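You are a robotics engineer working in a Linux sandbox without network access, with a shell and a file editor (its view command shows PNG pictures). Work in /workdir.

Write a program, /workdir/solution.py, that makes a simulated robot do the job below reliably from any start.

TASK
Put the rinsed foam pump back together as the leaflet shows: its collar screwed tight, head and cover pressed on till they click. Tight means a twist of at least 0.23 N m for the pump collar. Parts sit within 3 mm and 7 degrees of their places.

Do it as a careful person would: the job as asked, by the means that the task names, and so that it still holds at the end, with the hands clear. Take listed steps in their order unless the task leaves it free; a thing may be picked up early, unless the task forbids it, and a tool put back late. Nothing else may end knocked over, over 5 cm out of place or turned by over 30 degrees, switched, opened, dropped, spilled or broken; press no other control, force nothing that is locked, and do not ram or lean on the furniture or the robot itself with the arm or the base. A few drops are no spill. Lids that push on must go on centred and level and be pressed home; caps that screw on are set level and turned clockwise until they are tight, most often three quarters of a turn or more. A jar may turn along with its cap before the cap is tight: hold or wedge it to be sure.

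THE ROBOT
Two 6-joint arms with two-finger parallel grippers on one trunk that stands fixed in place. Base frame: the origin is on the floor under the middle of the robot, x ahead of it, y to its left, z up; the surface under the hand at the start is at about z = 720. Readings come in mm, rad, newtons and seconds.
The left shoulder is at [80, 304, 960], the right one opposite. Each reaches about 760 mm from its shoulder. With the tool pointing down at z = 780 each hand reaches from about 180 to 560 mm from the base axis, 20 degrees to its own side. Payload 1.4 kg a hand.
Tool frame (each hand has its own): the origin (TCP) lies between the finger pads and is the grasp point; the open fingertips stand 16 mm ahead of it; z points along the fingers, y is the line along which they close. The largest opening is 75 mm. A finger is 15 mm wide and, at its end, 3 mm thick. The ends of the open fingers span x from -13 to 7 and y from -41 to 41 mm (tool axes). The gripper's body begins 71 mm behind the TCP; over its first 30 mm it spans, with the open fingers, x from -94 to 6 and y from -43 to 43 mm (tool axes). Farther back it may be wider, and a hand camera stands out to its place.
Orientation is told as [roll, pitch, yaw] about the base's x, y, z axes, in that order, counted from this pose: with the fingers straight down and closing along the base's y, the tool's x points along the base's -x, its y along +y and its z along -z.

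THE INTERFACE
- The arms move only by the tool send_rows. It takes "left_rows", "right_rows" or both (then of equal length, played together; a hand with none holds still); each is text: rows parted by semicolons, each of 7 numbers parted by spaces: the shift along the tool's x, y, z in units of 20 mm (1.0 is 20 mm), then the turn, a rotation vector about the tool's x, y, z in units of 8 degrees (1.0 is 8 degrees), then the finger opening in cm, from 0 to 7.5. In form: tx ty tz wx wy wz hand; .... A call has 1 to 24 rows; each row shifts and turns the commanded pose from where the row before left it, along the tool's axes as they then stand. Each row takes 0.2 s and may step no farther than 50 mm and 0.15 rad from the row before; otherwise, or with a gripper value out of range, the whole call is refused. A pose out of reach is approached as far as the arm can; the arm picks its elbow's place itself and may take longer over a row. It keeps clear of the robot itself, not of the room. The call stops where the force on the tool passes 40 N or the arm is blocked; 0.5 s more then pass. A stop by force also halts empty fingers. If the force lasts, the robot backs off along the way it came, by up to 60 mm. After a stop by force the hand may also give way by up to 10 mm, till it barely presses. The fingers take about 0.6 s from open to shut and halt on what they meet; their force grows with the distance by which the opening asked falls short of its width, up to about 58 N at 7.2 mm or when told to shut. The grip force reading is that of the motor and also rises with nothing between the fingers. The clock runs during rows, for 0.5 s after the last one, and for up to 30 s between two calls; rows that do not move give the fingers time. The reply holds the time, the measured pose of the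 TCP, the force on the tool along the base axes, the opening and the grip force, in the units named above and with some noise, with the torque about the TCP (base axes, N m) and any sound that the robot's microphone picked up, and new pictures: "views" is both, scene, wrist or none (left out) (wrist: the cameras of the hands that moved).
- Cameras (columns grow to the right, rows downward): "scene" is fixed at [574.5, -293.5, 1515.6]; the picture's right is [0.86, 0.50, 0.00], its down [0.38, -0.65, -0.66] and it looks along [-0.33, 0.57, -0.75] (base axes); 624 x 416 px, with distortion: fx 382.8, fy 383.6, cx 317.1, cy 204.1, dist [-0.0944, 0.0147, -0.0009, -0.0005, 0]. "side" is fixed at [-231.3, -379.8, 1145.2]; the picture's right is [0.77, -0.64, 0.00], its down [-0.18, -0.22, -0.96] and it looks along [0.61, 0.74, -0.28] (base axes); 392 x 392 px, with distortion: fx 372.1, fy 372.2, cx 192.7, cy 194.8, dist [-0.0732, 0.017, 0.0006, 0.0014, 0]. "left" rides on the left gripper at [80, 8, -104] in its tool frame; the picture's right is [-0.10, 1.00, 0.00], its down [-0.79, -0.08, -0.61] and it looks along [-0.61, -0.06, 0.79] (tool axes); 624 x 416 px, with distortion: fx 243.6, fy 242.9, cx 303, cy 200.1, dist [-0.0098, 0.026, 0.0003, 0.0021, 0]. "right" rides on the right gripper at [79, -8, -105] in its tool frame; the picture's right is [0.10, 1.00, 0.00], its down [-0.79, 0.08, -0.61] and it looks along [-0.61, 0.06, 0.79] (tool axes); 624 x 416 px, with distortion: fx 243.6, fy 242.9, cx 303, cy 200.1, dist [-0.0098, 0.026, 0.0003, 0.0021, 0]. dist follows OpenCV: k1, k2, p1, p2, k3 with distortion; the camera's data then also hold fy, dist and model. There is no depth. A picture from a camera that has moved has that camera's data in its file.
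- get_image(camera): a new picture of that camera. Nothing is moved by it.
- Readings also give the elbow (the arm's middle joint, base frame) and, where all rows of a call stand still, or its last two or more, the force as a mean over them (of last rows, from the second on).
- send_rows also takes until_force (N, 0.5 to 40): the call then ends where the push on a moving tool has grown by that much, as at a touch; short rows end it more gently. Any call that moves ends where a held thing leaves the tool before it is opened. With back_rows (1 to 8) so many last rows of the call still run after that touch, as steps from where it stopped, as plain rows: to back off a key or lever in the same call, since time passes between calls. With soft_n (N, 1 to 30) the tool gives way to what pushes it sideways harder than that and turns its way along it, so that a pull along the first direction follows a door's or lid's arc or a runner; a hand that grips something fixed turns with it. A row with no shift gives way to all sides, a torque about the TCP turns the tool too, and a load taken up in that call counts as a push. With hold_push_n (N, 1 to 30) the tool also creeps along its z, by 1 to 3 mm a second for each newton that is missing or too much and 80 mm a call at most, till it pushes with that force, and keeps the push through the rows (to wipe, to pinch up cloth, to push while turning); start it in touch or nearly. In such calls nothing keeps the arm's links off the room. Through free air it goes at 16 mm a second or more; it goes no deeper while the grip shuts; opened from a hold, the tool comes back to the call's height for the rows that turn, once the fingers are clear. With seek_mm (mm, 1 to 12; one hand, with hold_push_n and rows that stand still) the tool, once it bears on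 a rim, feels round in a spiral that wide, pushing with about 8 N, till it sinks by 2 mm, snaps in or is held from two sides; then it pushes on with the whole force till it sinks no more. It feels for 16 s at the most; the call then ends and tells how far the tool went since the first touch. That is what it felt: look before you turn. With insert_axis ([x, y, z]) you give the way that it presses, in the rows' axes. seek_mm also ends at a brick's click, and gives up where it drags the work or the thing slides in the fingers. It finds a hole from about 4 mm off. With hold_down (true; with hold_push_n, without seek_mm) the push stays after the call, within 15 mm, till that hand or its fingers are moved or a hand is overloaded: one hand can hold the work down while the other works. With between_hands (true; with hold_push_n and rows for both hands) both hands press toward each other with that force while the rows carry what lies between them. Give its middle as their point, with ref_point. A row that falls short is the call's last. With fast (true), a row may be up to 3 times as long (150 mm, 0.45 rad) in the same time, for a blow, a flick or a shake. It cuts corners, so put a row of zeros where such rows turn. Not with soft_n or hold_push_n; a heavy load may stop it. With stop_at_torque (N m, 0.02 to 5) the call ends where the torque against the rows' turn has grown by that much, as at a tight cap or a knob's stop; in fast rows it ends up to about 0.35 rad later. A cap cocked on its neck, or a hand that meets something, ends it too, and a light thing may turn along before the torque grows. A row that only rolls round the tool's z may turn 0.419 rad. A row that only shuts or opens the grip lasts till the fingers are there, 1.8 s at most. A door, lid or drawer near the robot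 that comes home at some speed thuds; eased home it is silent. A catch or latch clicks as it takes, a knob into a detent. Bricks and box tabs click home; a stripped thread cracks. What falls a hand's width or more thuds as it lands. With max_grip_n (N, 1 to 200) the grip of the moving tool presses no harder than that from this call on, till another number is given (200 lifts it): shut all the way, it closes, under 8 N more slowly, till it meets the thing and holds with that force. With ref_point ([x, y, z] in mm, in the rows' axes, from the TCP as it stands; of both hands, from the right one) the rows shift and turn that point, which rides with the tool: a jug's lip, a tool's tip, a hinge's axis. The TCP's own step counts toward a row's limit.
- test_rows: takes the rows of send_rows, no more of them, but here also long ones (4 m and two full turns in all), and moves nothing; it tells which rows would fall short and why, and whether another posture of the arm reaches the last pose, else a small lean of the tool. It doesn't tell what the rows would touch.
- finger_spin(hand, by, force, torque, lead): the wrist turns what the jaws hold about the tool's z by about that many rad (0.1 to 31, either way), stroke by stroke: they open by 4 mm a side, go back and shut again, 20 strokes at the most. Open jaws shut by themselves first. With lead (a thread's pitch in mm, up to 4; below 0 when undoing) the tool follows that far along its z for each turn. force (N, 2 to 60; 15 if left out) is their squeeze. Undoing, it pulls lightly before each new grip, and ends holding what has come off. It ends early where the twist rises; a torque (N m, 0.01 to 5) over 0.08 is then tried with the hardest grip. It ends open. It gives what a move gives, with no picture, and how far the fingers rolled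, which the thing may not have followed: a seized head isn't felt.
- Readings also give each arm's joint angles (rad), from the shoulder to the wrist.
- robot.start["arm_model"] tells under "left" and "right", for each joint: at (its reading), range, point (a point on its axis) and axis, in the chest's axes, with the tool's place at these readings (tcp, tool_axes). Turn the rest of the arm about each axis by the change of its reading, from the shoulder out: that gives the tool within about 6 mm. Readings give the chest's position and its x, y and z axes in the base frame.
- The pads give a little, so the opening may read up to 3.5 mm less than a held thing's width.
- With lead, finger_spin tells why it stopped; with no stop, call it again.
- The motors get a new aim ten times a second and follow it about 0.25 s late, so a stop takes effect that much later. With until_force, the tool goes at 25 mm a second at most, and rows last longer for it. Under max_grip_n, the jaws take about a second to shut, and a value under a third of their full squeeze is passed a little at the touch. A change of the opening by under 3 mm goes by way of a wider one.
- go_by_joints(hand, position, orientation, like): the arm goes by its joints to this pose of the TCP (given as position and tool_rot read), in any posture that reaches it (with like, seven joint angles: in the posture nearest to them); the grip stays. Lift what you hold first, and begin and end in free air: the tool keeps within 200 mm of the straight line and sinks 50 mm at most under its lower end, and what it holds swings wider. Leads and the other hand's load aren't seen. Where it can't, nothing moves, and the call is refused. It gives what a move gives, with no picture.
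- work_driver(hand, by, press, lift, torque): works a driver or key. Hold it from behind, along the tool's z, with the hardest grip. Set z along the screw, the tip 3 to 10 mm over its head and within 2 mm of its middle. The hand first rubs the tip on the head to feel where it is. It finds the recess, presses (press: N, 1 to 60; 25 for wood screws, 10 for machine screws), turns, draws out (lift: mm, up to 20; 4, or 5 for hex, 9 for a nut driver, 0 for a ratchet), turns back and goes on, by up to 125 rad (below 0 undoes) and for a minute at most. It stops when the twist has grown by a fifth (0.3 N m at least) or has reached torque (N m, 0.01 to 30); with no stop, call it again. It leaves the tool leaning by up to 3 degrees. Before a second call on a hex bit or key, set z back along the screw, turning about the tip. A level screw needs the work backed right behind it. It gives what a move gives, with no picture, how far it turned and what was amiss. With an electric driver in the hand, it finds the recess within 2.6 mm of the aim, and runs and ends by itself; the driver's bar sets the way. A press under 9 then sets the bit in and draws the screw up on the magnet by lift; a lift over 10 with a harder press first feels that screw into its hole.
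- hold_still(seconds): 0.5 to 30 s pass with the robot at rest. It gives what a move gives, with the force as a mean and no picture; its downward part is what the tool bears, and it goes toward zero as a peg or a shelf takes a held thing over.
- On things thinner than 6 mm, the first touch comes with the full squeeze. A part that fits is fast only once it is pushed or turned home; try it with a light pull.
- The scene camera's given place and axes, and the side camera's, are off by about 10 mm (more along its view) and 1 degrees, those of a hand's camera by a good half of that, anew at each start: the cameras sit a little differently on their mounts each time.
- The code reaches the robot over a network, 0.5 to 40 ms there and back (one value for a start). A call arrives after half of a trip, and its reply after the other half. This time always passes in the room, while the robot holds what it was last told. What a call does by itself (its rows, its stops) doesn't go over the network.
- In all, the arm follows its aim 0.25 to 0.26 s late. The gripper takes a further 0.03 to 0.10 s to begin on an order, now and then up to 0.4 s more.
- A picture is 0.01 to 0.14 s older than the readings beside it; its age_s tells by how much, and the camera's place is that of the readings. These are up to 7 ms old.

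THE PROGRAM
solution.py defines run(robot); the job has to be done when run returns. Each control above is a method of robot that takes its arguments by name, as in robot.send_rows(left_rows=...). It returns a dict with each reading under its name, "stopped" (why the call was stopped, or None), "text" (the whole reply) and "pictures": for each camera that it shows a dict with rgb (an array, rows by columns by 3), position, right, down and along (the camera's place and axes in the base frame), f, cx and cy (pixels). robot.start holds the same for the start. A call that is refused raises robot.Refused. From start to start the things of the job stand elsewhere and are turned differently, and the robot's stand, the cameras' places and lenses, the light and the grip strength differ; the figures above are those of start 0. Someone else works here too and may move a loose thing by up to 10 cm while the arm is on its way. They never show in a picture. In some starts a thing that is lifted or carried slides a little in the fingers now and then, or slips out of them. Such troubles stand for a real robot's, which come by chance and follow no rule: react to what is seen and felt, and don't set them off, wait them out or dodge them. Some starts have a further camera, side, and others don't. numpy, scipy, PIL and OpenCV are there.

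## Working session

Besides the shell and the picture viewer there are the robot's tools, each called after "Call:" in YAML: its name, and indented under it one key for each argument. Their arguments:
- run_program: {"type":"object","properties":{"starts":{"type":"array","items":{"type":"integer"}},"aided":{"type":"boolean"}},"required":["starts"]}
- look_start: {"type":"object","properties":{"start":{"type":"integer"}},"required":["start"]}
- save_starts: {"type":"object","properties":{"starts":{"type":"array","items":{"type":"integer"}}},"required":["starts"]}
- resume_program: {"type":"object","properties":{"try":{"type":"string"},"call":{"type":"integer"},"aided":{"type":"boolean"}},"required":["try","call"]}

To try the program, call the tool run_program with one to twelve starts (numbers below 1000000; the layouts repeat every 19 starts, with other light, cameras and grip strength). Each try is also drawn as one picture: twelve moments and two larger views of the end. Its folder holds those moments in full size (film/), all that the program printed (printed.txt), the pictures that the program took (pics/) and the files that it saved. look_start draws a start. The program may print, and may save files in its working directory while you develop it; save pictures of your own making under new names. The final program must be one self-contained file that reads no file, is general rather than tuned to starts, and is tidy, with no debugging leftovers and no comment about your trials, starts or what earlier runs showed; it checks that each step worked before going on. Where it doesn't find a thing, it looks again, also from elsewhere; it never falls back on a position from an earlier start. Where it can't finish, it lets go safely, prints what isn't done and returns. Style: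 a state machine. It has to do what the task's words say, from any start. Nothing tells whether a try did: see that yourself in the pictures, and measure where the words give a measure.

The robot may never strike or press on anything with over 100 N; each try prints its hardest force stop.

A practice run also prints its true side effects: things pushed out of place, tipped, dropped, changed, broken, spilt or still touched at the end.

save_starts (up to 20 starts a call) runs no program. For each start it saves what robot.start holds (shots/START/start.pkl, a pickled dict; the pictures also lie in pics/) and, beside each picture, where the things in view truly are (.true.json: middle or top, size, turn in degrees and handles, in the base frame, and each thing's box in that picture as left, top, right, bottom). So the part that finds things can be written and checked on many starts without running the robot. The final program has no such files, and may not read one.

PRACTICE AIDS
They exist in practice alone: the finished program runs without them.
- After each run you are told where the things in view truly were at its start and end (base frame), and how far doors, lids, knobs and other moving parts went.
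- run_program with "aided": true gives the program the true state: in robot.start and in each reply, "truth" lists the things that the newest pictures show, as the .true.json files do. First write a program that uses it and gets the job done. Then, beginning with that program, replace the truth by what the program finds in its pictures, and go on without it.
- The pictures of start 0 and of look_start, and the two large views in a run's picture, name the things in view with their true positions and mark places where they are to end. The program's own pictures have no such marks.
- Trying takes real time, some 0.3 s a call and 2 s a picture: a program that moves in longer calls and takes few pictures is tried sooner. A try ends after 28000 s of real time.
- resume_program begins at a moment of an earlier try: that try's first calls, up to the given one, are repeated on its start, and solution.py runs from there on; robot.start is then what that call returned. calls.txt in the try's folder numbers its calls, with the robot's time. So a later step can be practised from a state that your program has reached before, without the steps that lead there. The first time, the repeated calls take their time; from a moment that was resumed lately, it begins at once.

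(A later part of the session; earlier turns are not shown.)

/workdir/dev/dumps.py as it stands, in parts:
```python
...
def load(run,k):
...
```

```bash
cd /workdir/dev; cat ov.py; python3 ov.py 055_start219 81 82 83 87 91 93; cat t_caught.py; sed -n 1,184p src/2_parts.py
```

```text
import sys,glob,cv2; sys.path.insert(0,'/workdir/dev'); from mont import mont
import numpy as np
run=glob.glob('/workdir/runs/%s'%sys.argv[1])[0]; ims=[];labels=[]
for k in sys.argv[2:]:
    for f in sorted(glob.glob('%s/ov/%03d_*.jpg'%(run,int(k)))):
        im=cv2.imread(f)
        for j in range(im.shape[1]//420): ims.append(im[:,j*420:(j+1)*420]); labels.append(f.split('/')[-1][:-4])
mont(ims,'/tmp/m.png',4,1,labels)
import glob,sys,collections,re
C=collections.defaultdict(list)
for f in sorted(sum((glob.glob('/workdir/runs/%s_*/log.txt'%r) for r in sys.argv[1:]),[])):
    n=collections.Counter(); cur=None
    for l in open(f):
        if l.startswith('INSERT'): cur=l.split()[1]; n[cur]+=0
        if l.startswith('  caught'): n[cur]+=1
    for k,v in n.items(): C[k].append(v)
for k,v in C.items(): print(k,''.join(str(min(x,9)) if x else '.' for x in v))
# ---------------------------------------------------------------- the parts

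class Kind:
    """A part as a solid of revolution.

    The profile, (radius, height), runs from the foot up the outside and down the inside. The tint
    is the mix of red, green and blue in which the part is brighter than its surroundings (none for
    a part that is told by its fine texture), and contrast is by about how much at least. A pale or
    black part is also told by the run of its faint edges. The part is held with squeeze newtons at
    the first of the heights pinches, and at any of them to be set down again.
    """

    def __init__(self, name, profile, tint, contrast, pinches=(0.0,), squeeze=0.0, clear=False):
        self.name, self.contrast, self.squeeze, self.clear = name, contrast, squeeze, clear
        self.pinches, self.pinch = pinches, pinches[0]
        self.profile = np.array(profile, float)
        self.tint = None if tint is None else np.array(tint, np.float32)
        self.pale, self.faint = tint is GREY, tint in (GREY, BLACK)
        self.radius, self.height = self.profile.max(0)
        self.stands = self.height < 5 * self.profile[1, 0]
        section = np.zeros((int(self.height * 5) + 12, int(self.radius * 5) + 12), np.uint8)
        corners = self.profile - (self.profile[:, :1] == 0) * [1, 0]
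        cv2.fillPoly(section, [np.round((corners * 5 + [0, 5]) * 16).astype(np.int32)], 1, shift=4)
        self.section = section > 0
        self.core = cv2.erode(section, np.ones((3, 3), np.uint8), borderType=cv2.BORDER_REPLICATE) > 0
        self.field = cv2.distanceTransform(1 - np.pad(section, ((150, 150), (0, 150))), cv2.DIST_L2, 0) / 5
        self.known_edges = {}
        heights = np.arange(0.5, self.height)
        self.bulk = np.average(heights, weights=[self.radius_at(h, h) ** 2 for h in heights]) - self.height / 2

    def width_at(self, height):
        return 2 * self.radius_at(height - 3, height + 3)

    def radius_at(self, low, high):
        rows = self.section[max(int(low * 5) + 5, 0):max(int(high * 5) + 6, 0)]
        return np.nonzero(rows.any(0))[0].max() / 5 if rows.any() else 0.0

    def distance(self, radial, height):
        cell = np.stack([height * 5 + 155, radial * 5], -1)
        inside = np.clip(cell, 0, np.array(self.field.shape) - 1)
        row, column = np.moveaxis(np.round(inside).astype(int), -1, 0)
        return np.hypot(self.field[row, column], norm(cell - inside) / 5)

    def hit(self, section, starts, ways, reach):
        points = starts[:, None] + reach[None, :, None] * ways[:, None]
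        row = np.clip(np.round(points[..., 2] * 5 + 5).astype(int), 0, section.shape[0] - 1)
        column = np.minimum(np.round(norm(points[..., :2]) * 5).astype(int), section.shape[1] - 1)
        return section[row, column].any(1)

    def edges(self, eye):
        """Points, tangents and outward ways (zero off the outline) of the edges seen from eye."""
        sight = eye - UP * self.height / 2
        key = (round(np.arctan2(sight[2], norm(sight[:2])) / 0.03), round(np.log(max(norm(sight), 60)) / 0.06))
        if key not in self.known_edges:
            rise, distance = key[0] * 0.03, np.exp(key[1] * 0.06)
            spot = distance * np.array([abs(np.cos(rise)), 0, np.sin(rise)]) + UP * self.height / 2
            self.known_edges[key] = self.trace_edges(spot, distance / 100)
        return self.known_edges[key] @ about(2, np.arctan2(eye[1], eye[0])).T

    def trace_edges(self, eye, step):
        def swept(pairs, angles):
            return np.stack(np.broadcast_arrays(pairs[..., 0] * np.cos(angles), pairs[..., 0] * np.sin(angles),
                                                pairs[..., 1]), -1)

        runs = np.diff(self.profile, axis=0)
        normals = unit(runs[:, ::-1] * [1, -1])
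        found = []
        for k, (start, run, normal) in enumerate(zip(self.profile, runs, normals)):
            cosine = (start[0] - normal[1] * (eye[2] - start[1]) / max(normal[0], 1e-6)) / eye[0]
            if normal[0] > 1e-3 and abs(cosine) < 1:
                count = max(1, int(norm(run) / step))
                line = start + (np.arange(count)[:, None] + 0.5) / count * run
                for angle in np.arccos(cosine) * np.array([[1], [-1]]) * np.ones(count):
                    found.append([swept(line, angle), swept(unit(run), angle), swept(normal, angle)])
            before = normals[k - 1]
            if k and start[0] > 0 and before[0] * normal[1] > before[1] * normal[0]:
                count = max(6, int(2 * np.pi * start[0] / step))
                angle = (np.arange(count) + 0.5) * 2 * np.pi / count
                ring = swept(start, angle)
                lit = [((eye - ring) * swept(n, angle)).sum(1) > 0 for n in (before, normal)]
                rim = lit[0] != lit[1]
                keep = rim | (lit[0] & lit[1] & (before @ normal < 0.8))
                tangent = swept(np.array([1.0, 0]), angle + np.pi / 2)
                found.append([ring[keep], tangent[keep], (swept(before + normal, angle) * rim[:, None])[keep]])
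        points, tangents, normals = np.concatenate(found, 1)
        sight = unit(eye - points)
        reach = np.arange(0.8, np.hypot(self.height, 2 * self.radius), 0.8)
        outward = unit(np.cross(tangents, sight))
        outward *= np.sign((outward * normals).sum(1))[:, None]
        outward[self.hit(self.section, points + 0.8 * outward, sight, np.r_[-reach, reach])] = 0
        return np.array([points, tangents, outward])[:, ~self.hit(self.core, points, sight, reach)]

    def rests(self):
        """Ways to lie on the table other than upright: the axis' slope and the middle's height."""
        hull = cv2.convexHull(np.vstack([self.profile, self.profile * [-1, 1]]).astype(np.float32))[:, 0]
        middle = np.array([0, self.height / 2])
        found = []
        for a, b in zip(hull, np.roll(hull, -1, 0)):
            inward = unit((b - a)[::-1] * [1, -1])
            inward *= np.sign(inward @ (middle - a))
            steady = 0 < (middle + [0, self.bulk] - a) @ unit(b - a) < norm(b - a)
            if steady and norm(b - a) > 0.15 * self.height and inward[0] >= 0 and inward[1] < 0.9:
                found.append((np.arccos(np.clip(inward[1], -1, 1)), inward @ (middle - a)))
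        return found


GREY, BLACK = (0.33, 0.33, 0.33), (-0.33, -0.33, -0.33)
BOTTLE = Kind("bottle", [(0, 0), (27, 0), (29, 2), (29, 88), (26.8, 96), (19.5, 103), (19.5, 118), (16.6, 118),
                         (16.6, 100), (26, 88), (26, 3), (0, 3)],
              GREY, 0.1, pinches=(111, 75, 45), squeeze=30)
BARREL = Kind("barrel", [(0, 0), (2.5, 0), (2.5, 44), (7.5, 48), (7.5, 74), (16, 82), (16, 106), (19, 106), (19, 114),
                         (14.3, 114), (14.3, 83), (5.8, 75), (5.8, 50), (0, 50)],
              (-1, 0, 1), 0.15, pinches=(110, 88, 60), squeeze=35)
SPRING = Kind("spring", [(0, 0), (4.9, 0), (4.9, 36), (0, 36)],
              None, 0.1, pinches=(32, 18), squeeze=10)
PIN = Kind("pin", [(0, 0), (0.8, 0), (2.5, 4.5), (2.5, 26), (4.8, 26), (4.8, 28.5), (2.5, 28.5), (2.5, 44),
                   (1.5, 46), (0, 46)],
           (1, -0.5, -0.5), 0.15, pinches=(42, 14), squeeze=12)
PISTON = Kind("piston", [(0, 0), (13.5, 0), (13.5, 10), (6.2, 10), (6.2, 47.2), (4, 47.2), (4, 12), (0, 12)],
              (-0.5, 1, -0.5), 0.1, pinches=(38, 24), squeeze=35)
COLLAR = Kind("collar", [(20.5, 0), (25.4, 0), (25.4, 14.4), (23, 14.4), (23, 24), (10, 24), (10, 30.3), (6.8, 30.3),
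                         (6.8, 20.5), (20.5, 20.5), (20.5, 0)],
              (0.5, 0.5, -1), 0.2, pinches=(9.5,), squeeze=35)
MESH = Kind("mesh", [(0, 0), (3.5, 0), (3.5, 10), (6, 10), (6, 20), (0, 20)],
            (1, 0, -1), 0.2, pinches=(18, 14), squeeze=20)
HEAD = Kind("head", [(6.3, 0), (9.2, 0), (9.2, 20), (15.5, 22), (15.5, 28), (14, 29.4), (0, 29.4), (0, 21), (6.3, 21),
                     (6.3, 0)],
            BLACK, 0.15, pinches=(23,), squeeze=35)
COVER = Kind("cover", [(0, 0), (26, 0), (26, 52), (24, 54), (0, 54)],
             GREY, 0.03, pinches=(33, 20), squeeze=35, clear=True)
HOUSING = Kind("housing", [(0, 0), (29, 0), (29, 115), (22, 127), (0, 130)], (-1, 0, 1), 0.06, clear=True)

# The leaflet's order, with the height of each part's foot over the table in the finished pump.
SEAT = {BOTTLE: 0.0, BARREL: 12.0, SPRING: 62.0, PIN: 72.0, PISTON: 100.5, COLLAR: 105.8, MESH: 138.0,
        HEAD: 137.0, COVER: 120.2}
PUMP_BELOW_MESH = tuple(SEAT)[:6]
HOLDER_PLATE, HOLDER_RAIL = 5.0, 20.0
TINT_ON_COLLAR = {PISTON: (-1, 1, 0), MESH: (1.3, -1.3, 0)}


@dataclass
class Body:
    """A part where it is believed to be. What lies under floor is hidden in something else."""
    kind: Kind
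    middle: np.ndarray
    axis: np.ndarray
    floor: float = -np.inf
    score: float = 0.0

    def at(self, height):
        return self.middle + self.axis * (height - self.kind.height / 2)

    @property
    def upright(self):
        return self.axis[2] > 0.94

    def tint_among(self, others):
        """Its tint or, on the closed pump, one that sets it off against the yellow collar too."""
        kinds = [other.kind for other in others]
        closed = COLLAR in kinds and BARREL not in kinds
        return TINT_ON_COLLAR.get(self.kind, self.kind.tint) if closed else self.kind.tint

    def moved(self, shift, rot=np.eye(3)):
        return Body(self.kind, shift + rot @ self.middle, rot @ self.axis, score=self.score)

    def distance(self, points):
        offset = points - self.at(0)
        height = offset @ self.axis
        return self.kind.distance(norm(offset - height[..., None] * self.axis), height)

    def balls(self):
        """Small balls that trace the part's skin from inside."""
        found = []
        for height in np.linspace(2, self.kind.height - 2, 2 + int(self.kind.height / 12)):
            radius = self.kind.radius_at(height - 2, height + 2)
            ring = about(2, circle(8 if radius > 8 else 1))[:, :, 0] @ frame(self.axis).T * (radius - 2) * (radius > 8)
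            found += [np.r_[self.at(height) + spoke, 2.0] for spoke in ring]
        return np.array(found)


def standing(kind, xy, foot=0.0, floor=-np.inf):
    return Body(kind, np.array([xy[0], xy[1], TABLE + foot + kind.height / 2]), UP, TABLE + floor)
```

View /tmp/m.png

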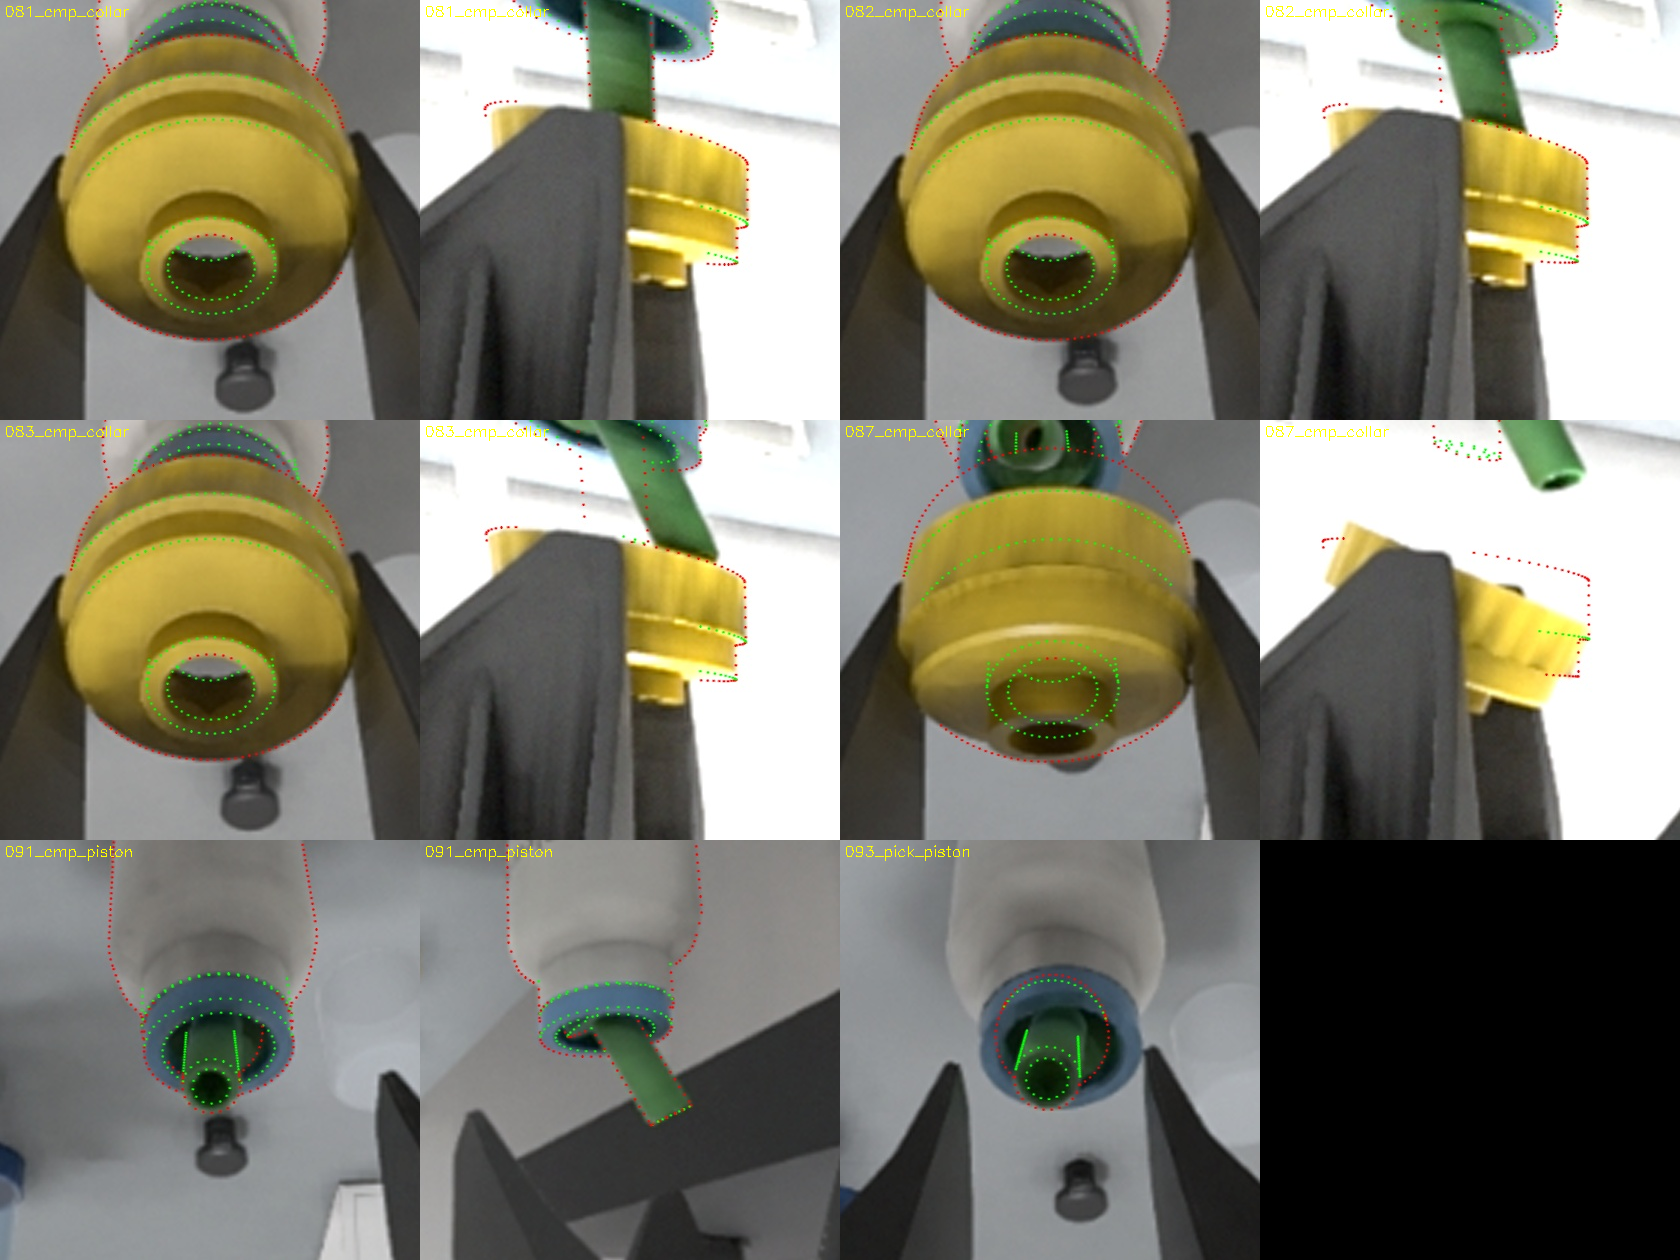

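```bash
cd /workdir/dev; python3 t_caught.py 04? 05?; cat dumps.py; cat > e1.py <<'E'
import pickle,glob
for k in range(80,88):
    d=pickle.load(open('/workdir/runs/055_start219/ov/%03d_.pkl'%k,'rb'))
    print(k,{n:(t['centre'],t['tilt']) for n,t in d['T'].items() if n in('piston','collar','barrel','bottle')})
E
python3 e1.py; grep -l "caught" ../runs/0[45]*/log.txt | while read f; do awk -v f=$f '/^INSERT/{c=($2=="collar")} /^CHECK/{c=0} c{b[n++]=$0} c&&/caught/{hit=1} END{if(hit){print f; for(i=0;i<n&&i<12;i++)print substr(b[i],1,220)}}' $f; done | head -120
```

```text
barrel .................6................................................
spring .................................................................
pin .................................................................
piston .................................................................
collar 7......595..2...13..1........9..1..41..32.2..1......5..4......6.
mesh 9.......................................................
head ..............................................1......
cover .2.................................................
import os,sys,glob,pickle; sys.path.insert(0,'/workdir/dev')
import pump; from pump import *; from mont import mont
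np.set_printoptions(suppress=True,linewidth=200,precision=1)
K={k.name:k for k in SEAT}
def B(t): return Body(K[t[0]],*t[1:])
class Still:
    class Refused(Exception): pass
    def __init__(s,r): s.start=r
    def send_rows(s,**kw): return s.start
def load(run,k):
    f=glob.glob('/workdir/runs/%s/ov/%03d_*.pkl'%(run,k))[0] if isinstance(k,int) else k
    d=pickle.load(open(f,'rb')); r=d['reply']
    for p in r['pictures'].values(): p['rgb']=cv2.imdecode(p['rgb'],1)
    job=Job.__new__(Job); job.link=Link(Still(r)); job.room=room=Room(np.array(r['chest position'],float)); room.blocks=d['blocks']; room.parts={K[t[0]]:B(t) for t in d['parts']}
    job.arms=[]
    for name,(e,eye,ax,ld) in zip(('left','right'),d['arms']):
        a=Arm.__new__(Arm); a.link,a.room,a.name=job.link,room,name; a.side=1 if name=='left' else -1; a.base=np.array(r['chest position'])+[60,300*a.side,0]
        a.parked=a.base+[200,20*a.side,40],facing(0.1*a.side); a.trail=[]; a.offset=d.get("offsets",np.zeros((2,3)))[int(name=="right")]; a.error,a.eye,a.eye_axes,a.load,a.barred,a.opening,a.held_gap=e,eye,ax,[B(t) for t in ld],[],0,0; job.arms.append(a)
    job.arms[0].other,job.arms[1].other=job.arms[::-1]; job.pump=[K[n] for n in d['pump']]; job.run_down=d.get('run_down',False); job.hand=job.arms[d['hand']=='right']
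    d['name']=f.split('/')[-1][:-5]; job.height_error=0; job.last_seen={}; job.setbacks=0; job.nozzle=None; job.views=[]
    w=f[:-5]+'.was'
    if os.path.exists(w): d['seen'],d['was']=[B(t) for t in pickle.load(open(w,'rb'))]
    return job,d
def views(job,d):
    vs=[View(job.link.reply['pictures'][a.name],a) for a in (job.hand,job.hand.other) if a.name in job.link.reply['pictures']]
    for v,s in zip(vs,d.get('shifts',())): v.place(s); v.mask()
    return vs
def upright_crop(v,body,lo,hi,half=36,sc=7):
    ex=unit(np.cross(body.axis,v.eye-body.middle)); xs=np.arange(-half,half,1/sc); hs=np.arange(hi,lo,-1/sc)
    u=v.project(body.at(0)+hs[:,None,None]*body.axis+xs[None,:,None]*ex).astype(np.float32)
    im=cv2.remap(v.rgb,u,None,cv2.INTER_CUBIC); im=(255*np.clip(im*0.6,0,1)**0.8).astype(np.uint8)[:,:,::-1].copy()
    for h in range(int(lo),int(hi)):
        if h%5==0: r=int((hi-h)*sc); cv2.line(im,(0,r),(10,r),(0,0,255)); h%10 or cv2.putText(im,str(h),(12,r+4),0,0.4,(0,0,255))
    for x in range(-half+half%5,half,5): c=int((x+half)*sc); cv2.line(im,(c,0),(c,12 if x%10==0 else 6),(0,0,255))
    return im
80 {'bottle': ([286.0, 12.0, 779.0], 0), 'barrel': ([286.0, 11.0, 789.0], 0), 'piston': ([286.0, 11.0, 844.0], 0), 'collar': ([289.0, 11.0, 915.0], 2)}
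81 {'bottle': ([286.0, 12.0, 779.0], 0), 'barrel': ([286.0, 11.0, 789.0], 0), 'piston': ([286.0, 11.0, 844.0], 0), 'collar': ([284.0, 11.0, 887.0], 1)}
82 {'bottle': ([286.0, 12.0, 779.0], 0), 'barrel': ([286.0, 11.0, 789.0], 0), 'piston': ([281.0, 10.0, 863.0], 15), 'collar': ([285.0, 11.0, 889.0], 2)}
83 {'bottle': ([286.0, 12.0, 779.0], 0), 'barrel': ([287.0, 12.0, 789.0], 0), 'piston': ([279.0, 10.0, 850.0], 27), 'collar': ([283.0, 12.0, 889.0], 1)}
84 {'bottle': ([286.0, 12.0, 779.0], 0), 'barrel': ([288.0, 12.0, 789.0], 0), 'piston': ([280.0, 10.0, 851.0], 27), 'collar': ([284.0, 13.0, 888.0], 1)}
85 {'bottle': ([287.0, 12.0, 779.0], 0), 'barrel': ([288.0, 12.0, 789.0], 0), 'piston': ([279.0, 10.0, 851.0], 28), 'collar': ([289.0, 11.0, 889.0], 20)}
86 {'bottle': ([287.0, 12.0, 779.0], 0), 'barrel': ([288.0, 12.0, 789.0], 0), 'piston': ([279.0, 11.0, 851.0], 30), 'collar': ([290.0, 12.0, 891.0], 19)}
87 {'bottle': ([288.0, 12.0, 779.0], 0), 'barrel': ([289.0, 12.0, 789.0], 0), 'piston': ([280.0, 11.0, 851.0], 28), 'collar': ([293.0, 12.0, 910.0], 20)}
../runs/040_start19/log.txt
INSERT collar call303 real755 sim511
  039_cmp_collar m0.5/0.4/1.4/0.8 foot159.9 d[ 7.4 -3.8] tilt1.1 lift-7.7 bot0.47 bar0.79 pis0.80 col0.58 T foot159 d[ 8. -3.] tilt1
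  040_cmp_collar m0.4/0.4/1.3/0.8 foot150.1 d[-0.4 -0.7] tilt0.9 lift-9.0 bot0.46 bar0.61 pis0.74 col0.60 T foot149 d[0. 0.] tilt1
    steer 0.3/5.4/-0 0.8/3.5/-0 0.3/1.3/2 1.2/-0.3/1 0.2/-1.2/2 0.8/-1.9/4 0.6/-2.0/6 0.7/-2.1/6
  caught
  041_cmp_collar m0.6/0.5/1.3/0.8 foot150.7 d[-0.1  0.5] tilt2.3 lift-5.2 bot0.58 bar0.72 pis0.74 col0.54 T foot151 d[1. 1.] tilt1
    steer 0.1/5.6/0 1.4/4.1/1 0.6/2.2/1 0.2/1.4/0 0.5/-0.8/1 0.1/-1.6/4 5.1/12.4/1 10.1/12.2/6
  caught
  042_cmp_collar m0.7/0.7/1.3/0.8 foot150.5 d[-1.3 -2.4] tilt1.1 lift2.3 bot0.59 bar0.86 pis0.70 col0.86 T foot151 d[1. 0.] tilt3
    steer 1.2/5.5/1 0.5/3.8/1 0.6/2.4/1 0.7/1.0/-0 0.3/0.9/2 0.2/0.0/2 0.1/-0.1/2 0.3/-0.2/5 0.3/-0.4/4
  caught
  043_cmp_collar m0.9/0.7/1.3/0.8 foot150.7 d[0.3 0.5] tilt0.3 lift2.0 bot0.58 bar0.74 pis0.74 col0.85 T foot151 d[2. 2.] tilt1
../runs/041_start38/log.txt
INSERT collar call253 real606 sim416
  029_cmp_collar m1.4/0.8/1.6/0.7 foot176.0 d[-0.7  1.9] tilt1.9 lift2.2 bot0.45 bar0.88 pis0.76 col0.97 T foot176 d[2. 3.] tilt2
  030_cmp_collar m0.8/0.8/1.2/0.7 foot150.6 d[ 2.2 -1.3] tilt0.0 lift2.4 bot0.46 bar0.51 pis0.73 col0.97 T foot151 d[4. 0.] tilt1
    steer 0.7/5.6/-0 0.6/4.4/0 0.3/3.0/0 0.4/1.1/1 0.4/-1.0/1 5.2/12.5/5
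  caught
  031_cmp_collar m1.0/0.8/1.2/0.6 foot151.4 d[-1.1  0.2] tilt0.2 lift1.9 bot0.42 bar0.70 pis0.58 col0.96 T foot152 d[1. 1.] tilt2
    steer 0.9/4.9/-1 0.7/3.2/2 0.6/1.9/0 0.1/1.2/1 0.4/0.0/1 0.4/-0.1/3 0.5/-0.1/4 0.7/-0.4/6
  caught
  032_cmp_collar m1.0/0.8/1.2/0.6 foot151.7 d[-0.7  0.7] tilt0.4 lift1.8 bot0.45 bar0.61 pis0.68 col0.97 T foot152 d[1. 2.] tilt2
    steer 0.6/6.5/1 0.9/4.9/0 0.6/2.4/1 0.3/1.3/1 0.5/0.0/2 0.5/-0.3/4 0.4/-0.5/5 1.5/-0.7/6
  caught
  033_cmp_collar m1.0/0.8/1.2/0.7 foot152.0 d[1.4 1. ] tilt0.8 lift1.9 bot0.45 bar0.64 pis0.71 col0.97 T foot153 d[2. 2.] tilt1
../runs/041_start41/log.txt
INSERT collar call240 real599 sim400
  029_cmp_collar m1.6/0.7/1.6/0.7 foot170.4 d[-4.7  0.7] tilt1.9 lift2.2 bot0.64 bar0.89 pis0.70 col0.85 T foot172 d[-2.  0.] tilt2
  030_cmp_collar m1.3/0.7/1.3/0.7 foot151.3 d[ 1.1 -1.1] tilt0.8 lift1.9 bot0.78 bar0.64 pis0.85 col0.86 T foot154 d[ 3. -1.] tilt3
    steer 1.3/6.8/1 1.5/5.9/2 0.7/4.4/-1 1.3/2.0/0 0.4/1.8/0 1.4/0.5/-0 0.6/-0.4/0 0.2/-0.8/2 0.2/-2.0/1 5.0/12.3/5
  caught
  031_cmp_collar m1.3/0.7/1.3/0.7 foot151.9 d[0.6 0.4] tilt0.1 lift1.6 bot0.75 bar0.81 pis0.84 col0.88 T foot154 d[3. 1.] tilt3
    steer 0.9/5.1/-0 0.4/4.1/0 0.6/1.5/1 0.5/0.8/-0 0.9/0.6/0 0.6/0.3/-1 0.8/0.7/0 0.7/0.7/0 1.0/1.4/-1 1.0/1.4/0 1.0/1.4/1 0.6/0.4/0 1.1/-1.6/1 0.4/-1.7/2 1.6/-2.2/6 4.9/12.2/2 9.1/11.6/5
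  caught
  032_cmp_collar m1.3/0.7/1.2/0.7 foot150.8 d[-0.1 -0.2] tilt0.7 lift1.3 bot0.79 bar0.68 pis0.84 col0.86 T foot153 d[2. 0.] tilt3
    steer 0.2/6.3/0 0.2/5.3/0 0.4/3.6/1 0.6/1.5/-0 0.4/1.2/0 0.5/0.2/0 0.5/0.2/0 0.5/-0.3/0 0.2/-1.1/0 4.8/12.1/4 9.0/11.5/8
  caught
  033_cmp_collar m1.3/0.7/1.3/0.7 foot151.5 d[ 0.  -0.9] tilt0.1 lift1.4 bot0.80 bar0.58 pis0.80 col0.88 T foot154 d[3. 0.] tilt4
../runs/041_start45/log.txt
INSERT collar call268 real685 sim461
  033_cmp_collar m1.3/0.7/1.6/0.5 foot178.0 d[ 0.6 -1.3] tilt2.9 lift5.7 bot0.57 bar0.90 pis0.69 col0.95 T foot178 d[3. 1.] tilt3
  034_cmp_collar m1.1/0.7/1.1/0.6 foot151.3 d[0.6 1.3] tilt0.5 lift5.0 bot0.55 bar0.49 pis0.56 col0.96 T foot151 d[2. 3.] tilt2
    steer 0.9/7.1/0 0.5/5.5/1 0.6/3.6/-0 0.8/2.0/0 0.7/0.5/-1 0.8/0.6/-0 0.5/0.4/0 0.8/0.6/0 0.7/0.8/-0 0.6/2.0/-0 0.8/1.9/-0 0.4/1.1/0 0.7/0.8/1 1.0/-0.8/2 0.4/-1.6/4 0.2/-1.7/7 0.6/-1.9/4 1.6/-2.2/7
  caught
  035_cmp_collar m1.1/0.7/1.2/0.6 foot151.1 d[-1.1  0.4] tilt0.2 lift4.8 bot0.52 bar0.56 pis0.53 col0.97 T foot151 d[0. 2.] tilt1
    steer 0.9/6.5/0 1.1/4.5/-0 1.0/2.7/0 0.4/1.9/1 1.0/0.5/0 1.0/0.5/-1 0.7/-0.4/1 0.3/-1.0/0 0.5/-1.5/1 0.1/-2.0/3
  caught
  036_cmp_collar m1.0/0.7/1.2/0.6 foot151.1 d[-0.9 -1.6] tilt0.5 lift4.5 bot0.56 bar0.51 pis0.59 col0.92 T foot152 d[1. 0.] tilt1
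    steer 1.3/5.5/-1 0.7/4.2/1 0.5/2.4/1 1.1/1.5/0 0.6/1.7/1 0.2/0.6/2 0.3/0.4/5 0.4/0.3/5 0.3/0.2/5
  caught
  037_cmp_collar m1.0/0.7/1.2/0.6 foot152.5 d[ 1.6 -0.5] tilt0.1 lift5.5 bot0.55 bar0.65 pis0.69 col0.90 T foot152 d[3. 1.] tilt2
../runs/043_start58/log.txt
INSERT collar call217 real566 sim379
  026_cmp_collar m1.8/0.7/1.9/0.5 foot179.8 d[-0.5  0.3] tilt2.0 lift3.8 bot0.83 bar0.94 pis0.71 col0.91 T foot181 d[1. 1.] tilt1
  027_cmp_collar m1.4/0.7/1.6/0.7 foot149.3 d[ 0.4 -0.7] tilt0.4 lift3.1 bot0.84 bar0.88 pis0.82 col0.93 T foot151 d[2. 0.] tilt2
    steer 0.9/6.5/-0 0.3/5.0/2 0.6/3.3/0 0.7/1.2/1 0.8/0.8/0 1.0/0.4/-0 0.9/0.6/0 0.8/0.8/0 0.2/0.9/0 0.2/-0.2/0 0.7/-0.5/1 0.3/-2.3/2 3.2/10.5/0 6.2/10.2/7
  caught
  028_cmp_collar m1.4/0.7/1.6/0.7 foot151.5 d[0.7 1.4] tilt0.1 lift3.3 bot0.82 bar0.88 pis0.83 col0.92 T foot153 d[1. 2.] tilt2
    steer 0.8/6.0/1 0.8/4.5/0 0.9/1.9/-1 0.9/0.5/1 0.8/0.5/-0 0.5/1.5/0 0.2/1.5/0 1.2/0.5/0 0.4/0.0/-0 0.2/-1.0/1 0.9/-2.1/0 3.6/10.9/4 7.0/10.7/6
  caught
  029_cmp_collar m1.4/0.7/1.7/0.7 foot152.3 d[0.2 0.7] tilt0.1 lift3.2 bot0.84 bar0.82 pis0.83 col0.93 T foot154 d[2. 1.] tilt2
    steer 0.7/7.3/1 0.1/6.1/0 0.3/4.3/1 0.4/2.2/0 0.7/0.4/1 0.4/0.6/-1 0.4/-1.0/1 0.0/6.9/-1 0.4/4.6/0 0.7/2.2/-0 0.6/-0.5/0 1.4/-0.9/1 2.4/-0.7/5 3.0/-1.1/3 3.6/-1.1/6
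../runs/043_start62/log.txt
INSERT collar call233 real600 sim395
  026_cmp_collar m1.5/0.6/1.6/0.6 foot174.9 d[-0.1  7. ] tilt0.7 lift3.4 bot0.49 bar0.92 pis0.76 col0.79 T foot175 d[1. 7.] tilt1
  027_cmp_collar m1.2/0.6/1.3/0.7 foot152.5 d[ 0.6 -0.5] tilt0.2 lift2.7 bot0.48 bar0.85 pis0.74 col0.75 T foot152 d[ 1. -1.] tilt2
    steer 1.1/6.2/1 0.0/3.3/1 0.7/1.9/1 0.2/1.3/-0 0.9/-0.4/1 0.8/-1.7/0 4.6/11.9/5
  caught
  028_cmp_collar m1.2/0.6/1.3/0.7 foot151.7 d[-0.5 -0.6] tilt0.2 lift2.3 bot0.50 bar0.67 pis0.78 col0.73 T foot152 d[0. 0.] tilt1
    steer 0.0/4.5/0 0.2/3.5/-0 0.4/1.4/1 0.4/-0.6/1 1.0/-1.9/-0 0.0/5.9/0 1.4/4.6/0 0.2/0.6/1 1.2/-0.7/2 2.1/-0.7/6 3.0/-0.9/5 3.8/-0.9/7
../runs/043_start63/log.txt
INSERT collar call327 real792 sim574
  041_cmp_collar m1.7/0.8/2.1/0.8 foot171.9 d[-4.3 -2.4] tilt1.0 lift3.3 bot0.84 bar0.88 pis0.85 col0.82 T foot172 d[-4. -2.] tilt2
  042_cmp_collar m1.1/0.8/1.9/0.9 foot150.8 d[ 0.7 -1.6] tilt0.1 lift3.5 bot0.78 bar0.77 pis0.83 col0.87 T foot151 d[ 1. -1.] tilt1
    steer 0.5/4.8/-0 1.0/4.8/0 0.9/2.4/-0 0.5/1.2/0 0.0/1.4/1 0.6/-0.1/2 0.5/-0.3/2 0.2/-0.5/2 0.1/-0.5/4
  caught
  043_cmp_collar m1.0/0.8/1.8/0.9 foot152.0 d[-0.1  0.8] tilt0.3 lift3.5 bot0.76 bar0.87 pis0.80 col0.86 T foot152 d[0. 2.] tilt1
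    steer 1.0/5.3/0 0.6/4.1/1 0.0/2.1/1 0.8/0.3/0 0.3/-0.0/0 0.3/-0.0/2 0.4/-0.3/1 0.4/-0.8/2
  caught
  044_cmp_collar m1.1/0.8/1.9/0.9 foot151.5 d[0.2 0.6] tilt0.2 lift3.8 bot0.83 bar0.85 pis0.88 col0.86 T foot152 d[0. 1.] tilt1
    steer 1.0/6.5/0 0.5/5.6/0 0.6/5.0/-0 0.7/2.6/1 0.6/1.0/-0 0.9/0.6/-1 0.6/0.8/-0 0.6/0.8/0 0.7/0.6/0 0.6/0.7/-0 0.6/0.6/0 0.5/0.6/0 0.0/0.4/2 0.5/-0.1/1 0.2/-0.4/2 0.3/-0.9/4
  caught
  045_cmp_collar m1.1/0.8/1.8/0.9 foot149.9 d[0.8 0.6] tilt0.3 lift3.4 bot0.79 bar0.85 pis0.87 col0.88 T foot150 d[1. 2.] tilt1
../runs/044_start64/log.txt
INSERT collar call238 real600 sim385
  026_cmp_collar m1.6/0.7/2.1/0.6 foot174.6 d[-1.1  0.5] tilt2.4 lift2.3 bot0.86 bar0.82 pis0.63 col0.91 T foot176 d[0. 2.] tilt1
  027_cmp_collar m1.2/0.8/2.0/0.7 foot149.9 d[0.5 0.5] tilt1.0 lift1.6 bot0.83 bar0.85 pis0.82 col0.89 T foot151 d[1. 2.] tilt3
    steer 0.9/6.3/-0 0.5/4.8/1 1.0/2.0/1 0.5/1.3/0 0.6/0.3/-0 0.4/0.4/1 0.8/-0.8/3 0.5/-1.4/4 1.1/-1.7/6 0.8/-1.6/7
  caught
  028_cmp_collar m1.2/0.8/2.0/0.7 foot151.0 d[-0.1 -0.4] tilt0.6 lift1.1 bot0.84 bar0.72 pis0.79 col0.91 T foot153 d[1. 1.] tilt3
    steer 0.6/5.7/0 0.7/4.0/0 0.6/3.1/-0 0.7/1.0/1 0.6/0.9/-0 0.4/0.8/0 0.8/-0.8/2 2.7/10.0/-2 0.0/3.9/-1 1.2/2.3/-1 1.7/0.2/-3 2.4/-1.0/0 3.1/-1.1/2 3.6/-1.2/2 4.3/-1.1/3 5.0/-1.0/2 5.7/-1.0/4
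../runs/045_start74/log.txt
INSERT collar call239 real621 sim406
  029_cmp_collar m1.7/0.7/2.1/0.8 foot174.1 d[-2.4  0. ] tilt1.6 lift0.8 bot0.83 bar0.90 pis0.63 col0.60 T foot173 d[-1. -1.] tilt1
  030_cmp_collar m1.0/0.7/2.0/0.8 foot149.1 d[1.5 1.4] tilt0.5 lift-0.3 bot0.83 bar0.85 pis0.81 col0.63 T foot149 d[3. 0.] tilt1
    steer 0.6/5.1/0 0.5/3.4/0 0.1/2.0/1 0.7/0.1/1 0.2/-1.8/2 0.3/-2.5/4 5.0/12.3/4 9.5/11.9/8
INSERT collar call279 real716 sim469
  034_cmp_collar m1.8/0.6/1.3/0.5 foot176.3 d[-1.4  0.1] tilt2.1 lift1.7 bot0.73 bar0.88 pis0.12 col0.67 T foot179 d[11.  2.] tilt13
  035_cmp_collar m1.3/0.6/1.2/0.7 foot150.4 d[-4.5 -4.1] tilt5.2 lift1.9 bot0.72 bar0.66 pis0.09 col0.77 T foot153 d[8. 0.] tilt11
    steer 1.4/7.6/14
  caught
  036_cmp_collar m1.0/0.7/1.1/0.6 foot151.3 d[5.7 0.6] tilt1.1 lift0.2 bot0.76 bar0.77 pis0.05 col0.37 T foot153 d[23.  7.] tilt39
    steer 1.3/7.9/11
  caught
../runs/046_start41/log.txt
INSERT collar call242 real745 sim411
  029_cmp_collar m1.6/0.7/1.7/0.8 foot171.1 d[-1.9 -0.1] tilt1.8 lift2.7 bot0.79 bar0.84 pis0.76 col0.95 T foot172 d[-1.  1.] tilt1
  030_cmp_collar m1.4/0.7/1.4/0.8 foot151.2 d[ 1.1 -0.1] tilt0.3 lift2.1 bot0.83 bar0.70 pis0.83 col0.94 T foot153 d[2. 1.] tilt2
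    steer 0.1/6.5/0 0.5/4.3/0 0.8/2.4/0 0.4/2.0/0 0.5/-0.3/2 0.7/-1.6/3 0.9/-2.0/5 1.2/-2.3/5 1.5/-2.2/9
  caught
  031_cmp_collar m1.4/0.7/1.4/0.8 foot151.9 d[-0.6  0.4] tilt0.2 lift1.8 bot0.79 bar0.76 pis0.83 col0.93 T foot154 d[0. 1.] tilt2
    steer 0.6/6.0/1 0.5/3.8/0 0.4/1.9/0 0.8/-0.0/0 0.4/-1.6/1 0.0/6.0/1 0.0/3.2/-1 0.0/0.0/-1 0.0/-1.7/1
../runs/046_start76/log.txt
INSERT collar call302 real900 sim511
  039_cmp_collar m1.9/0.8/2.0/0.7 foot172.4 d[2.7 0.7] tilt2.1 lift-0.8 bot0.67 bar0.92 pis0.92 col0.79 T foot173 d[1. 3.] tilt1
  040_cmp_collar m0.9/0.8/1.8/0.8 foot150.4 d[ 1.  -2.6] tilt1.5 lift-1.8 bot0.74 bar0.84 pis0.62 col0.81 T foot152 d[-1.  1.] tilt1
    steer 0.9/6.7/0 0.2/4.9/0 0.9/3.3/0 0.3/1.5/0 0.7/-0.1/2 0.1/-0.6/2 1.1/-0.7/2 1.8/-0.7/3
  caught
  041_cmp_collar m1.6/0.8/1.8/0.8 foot151.3 d[-1.6 -0.5] tilt0.6 lift-1.8 bot0.69 bar0.87 pis0.73 col0.84 T foot153 d[-4.  2.] tilt2
```

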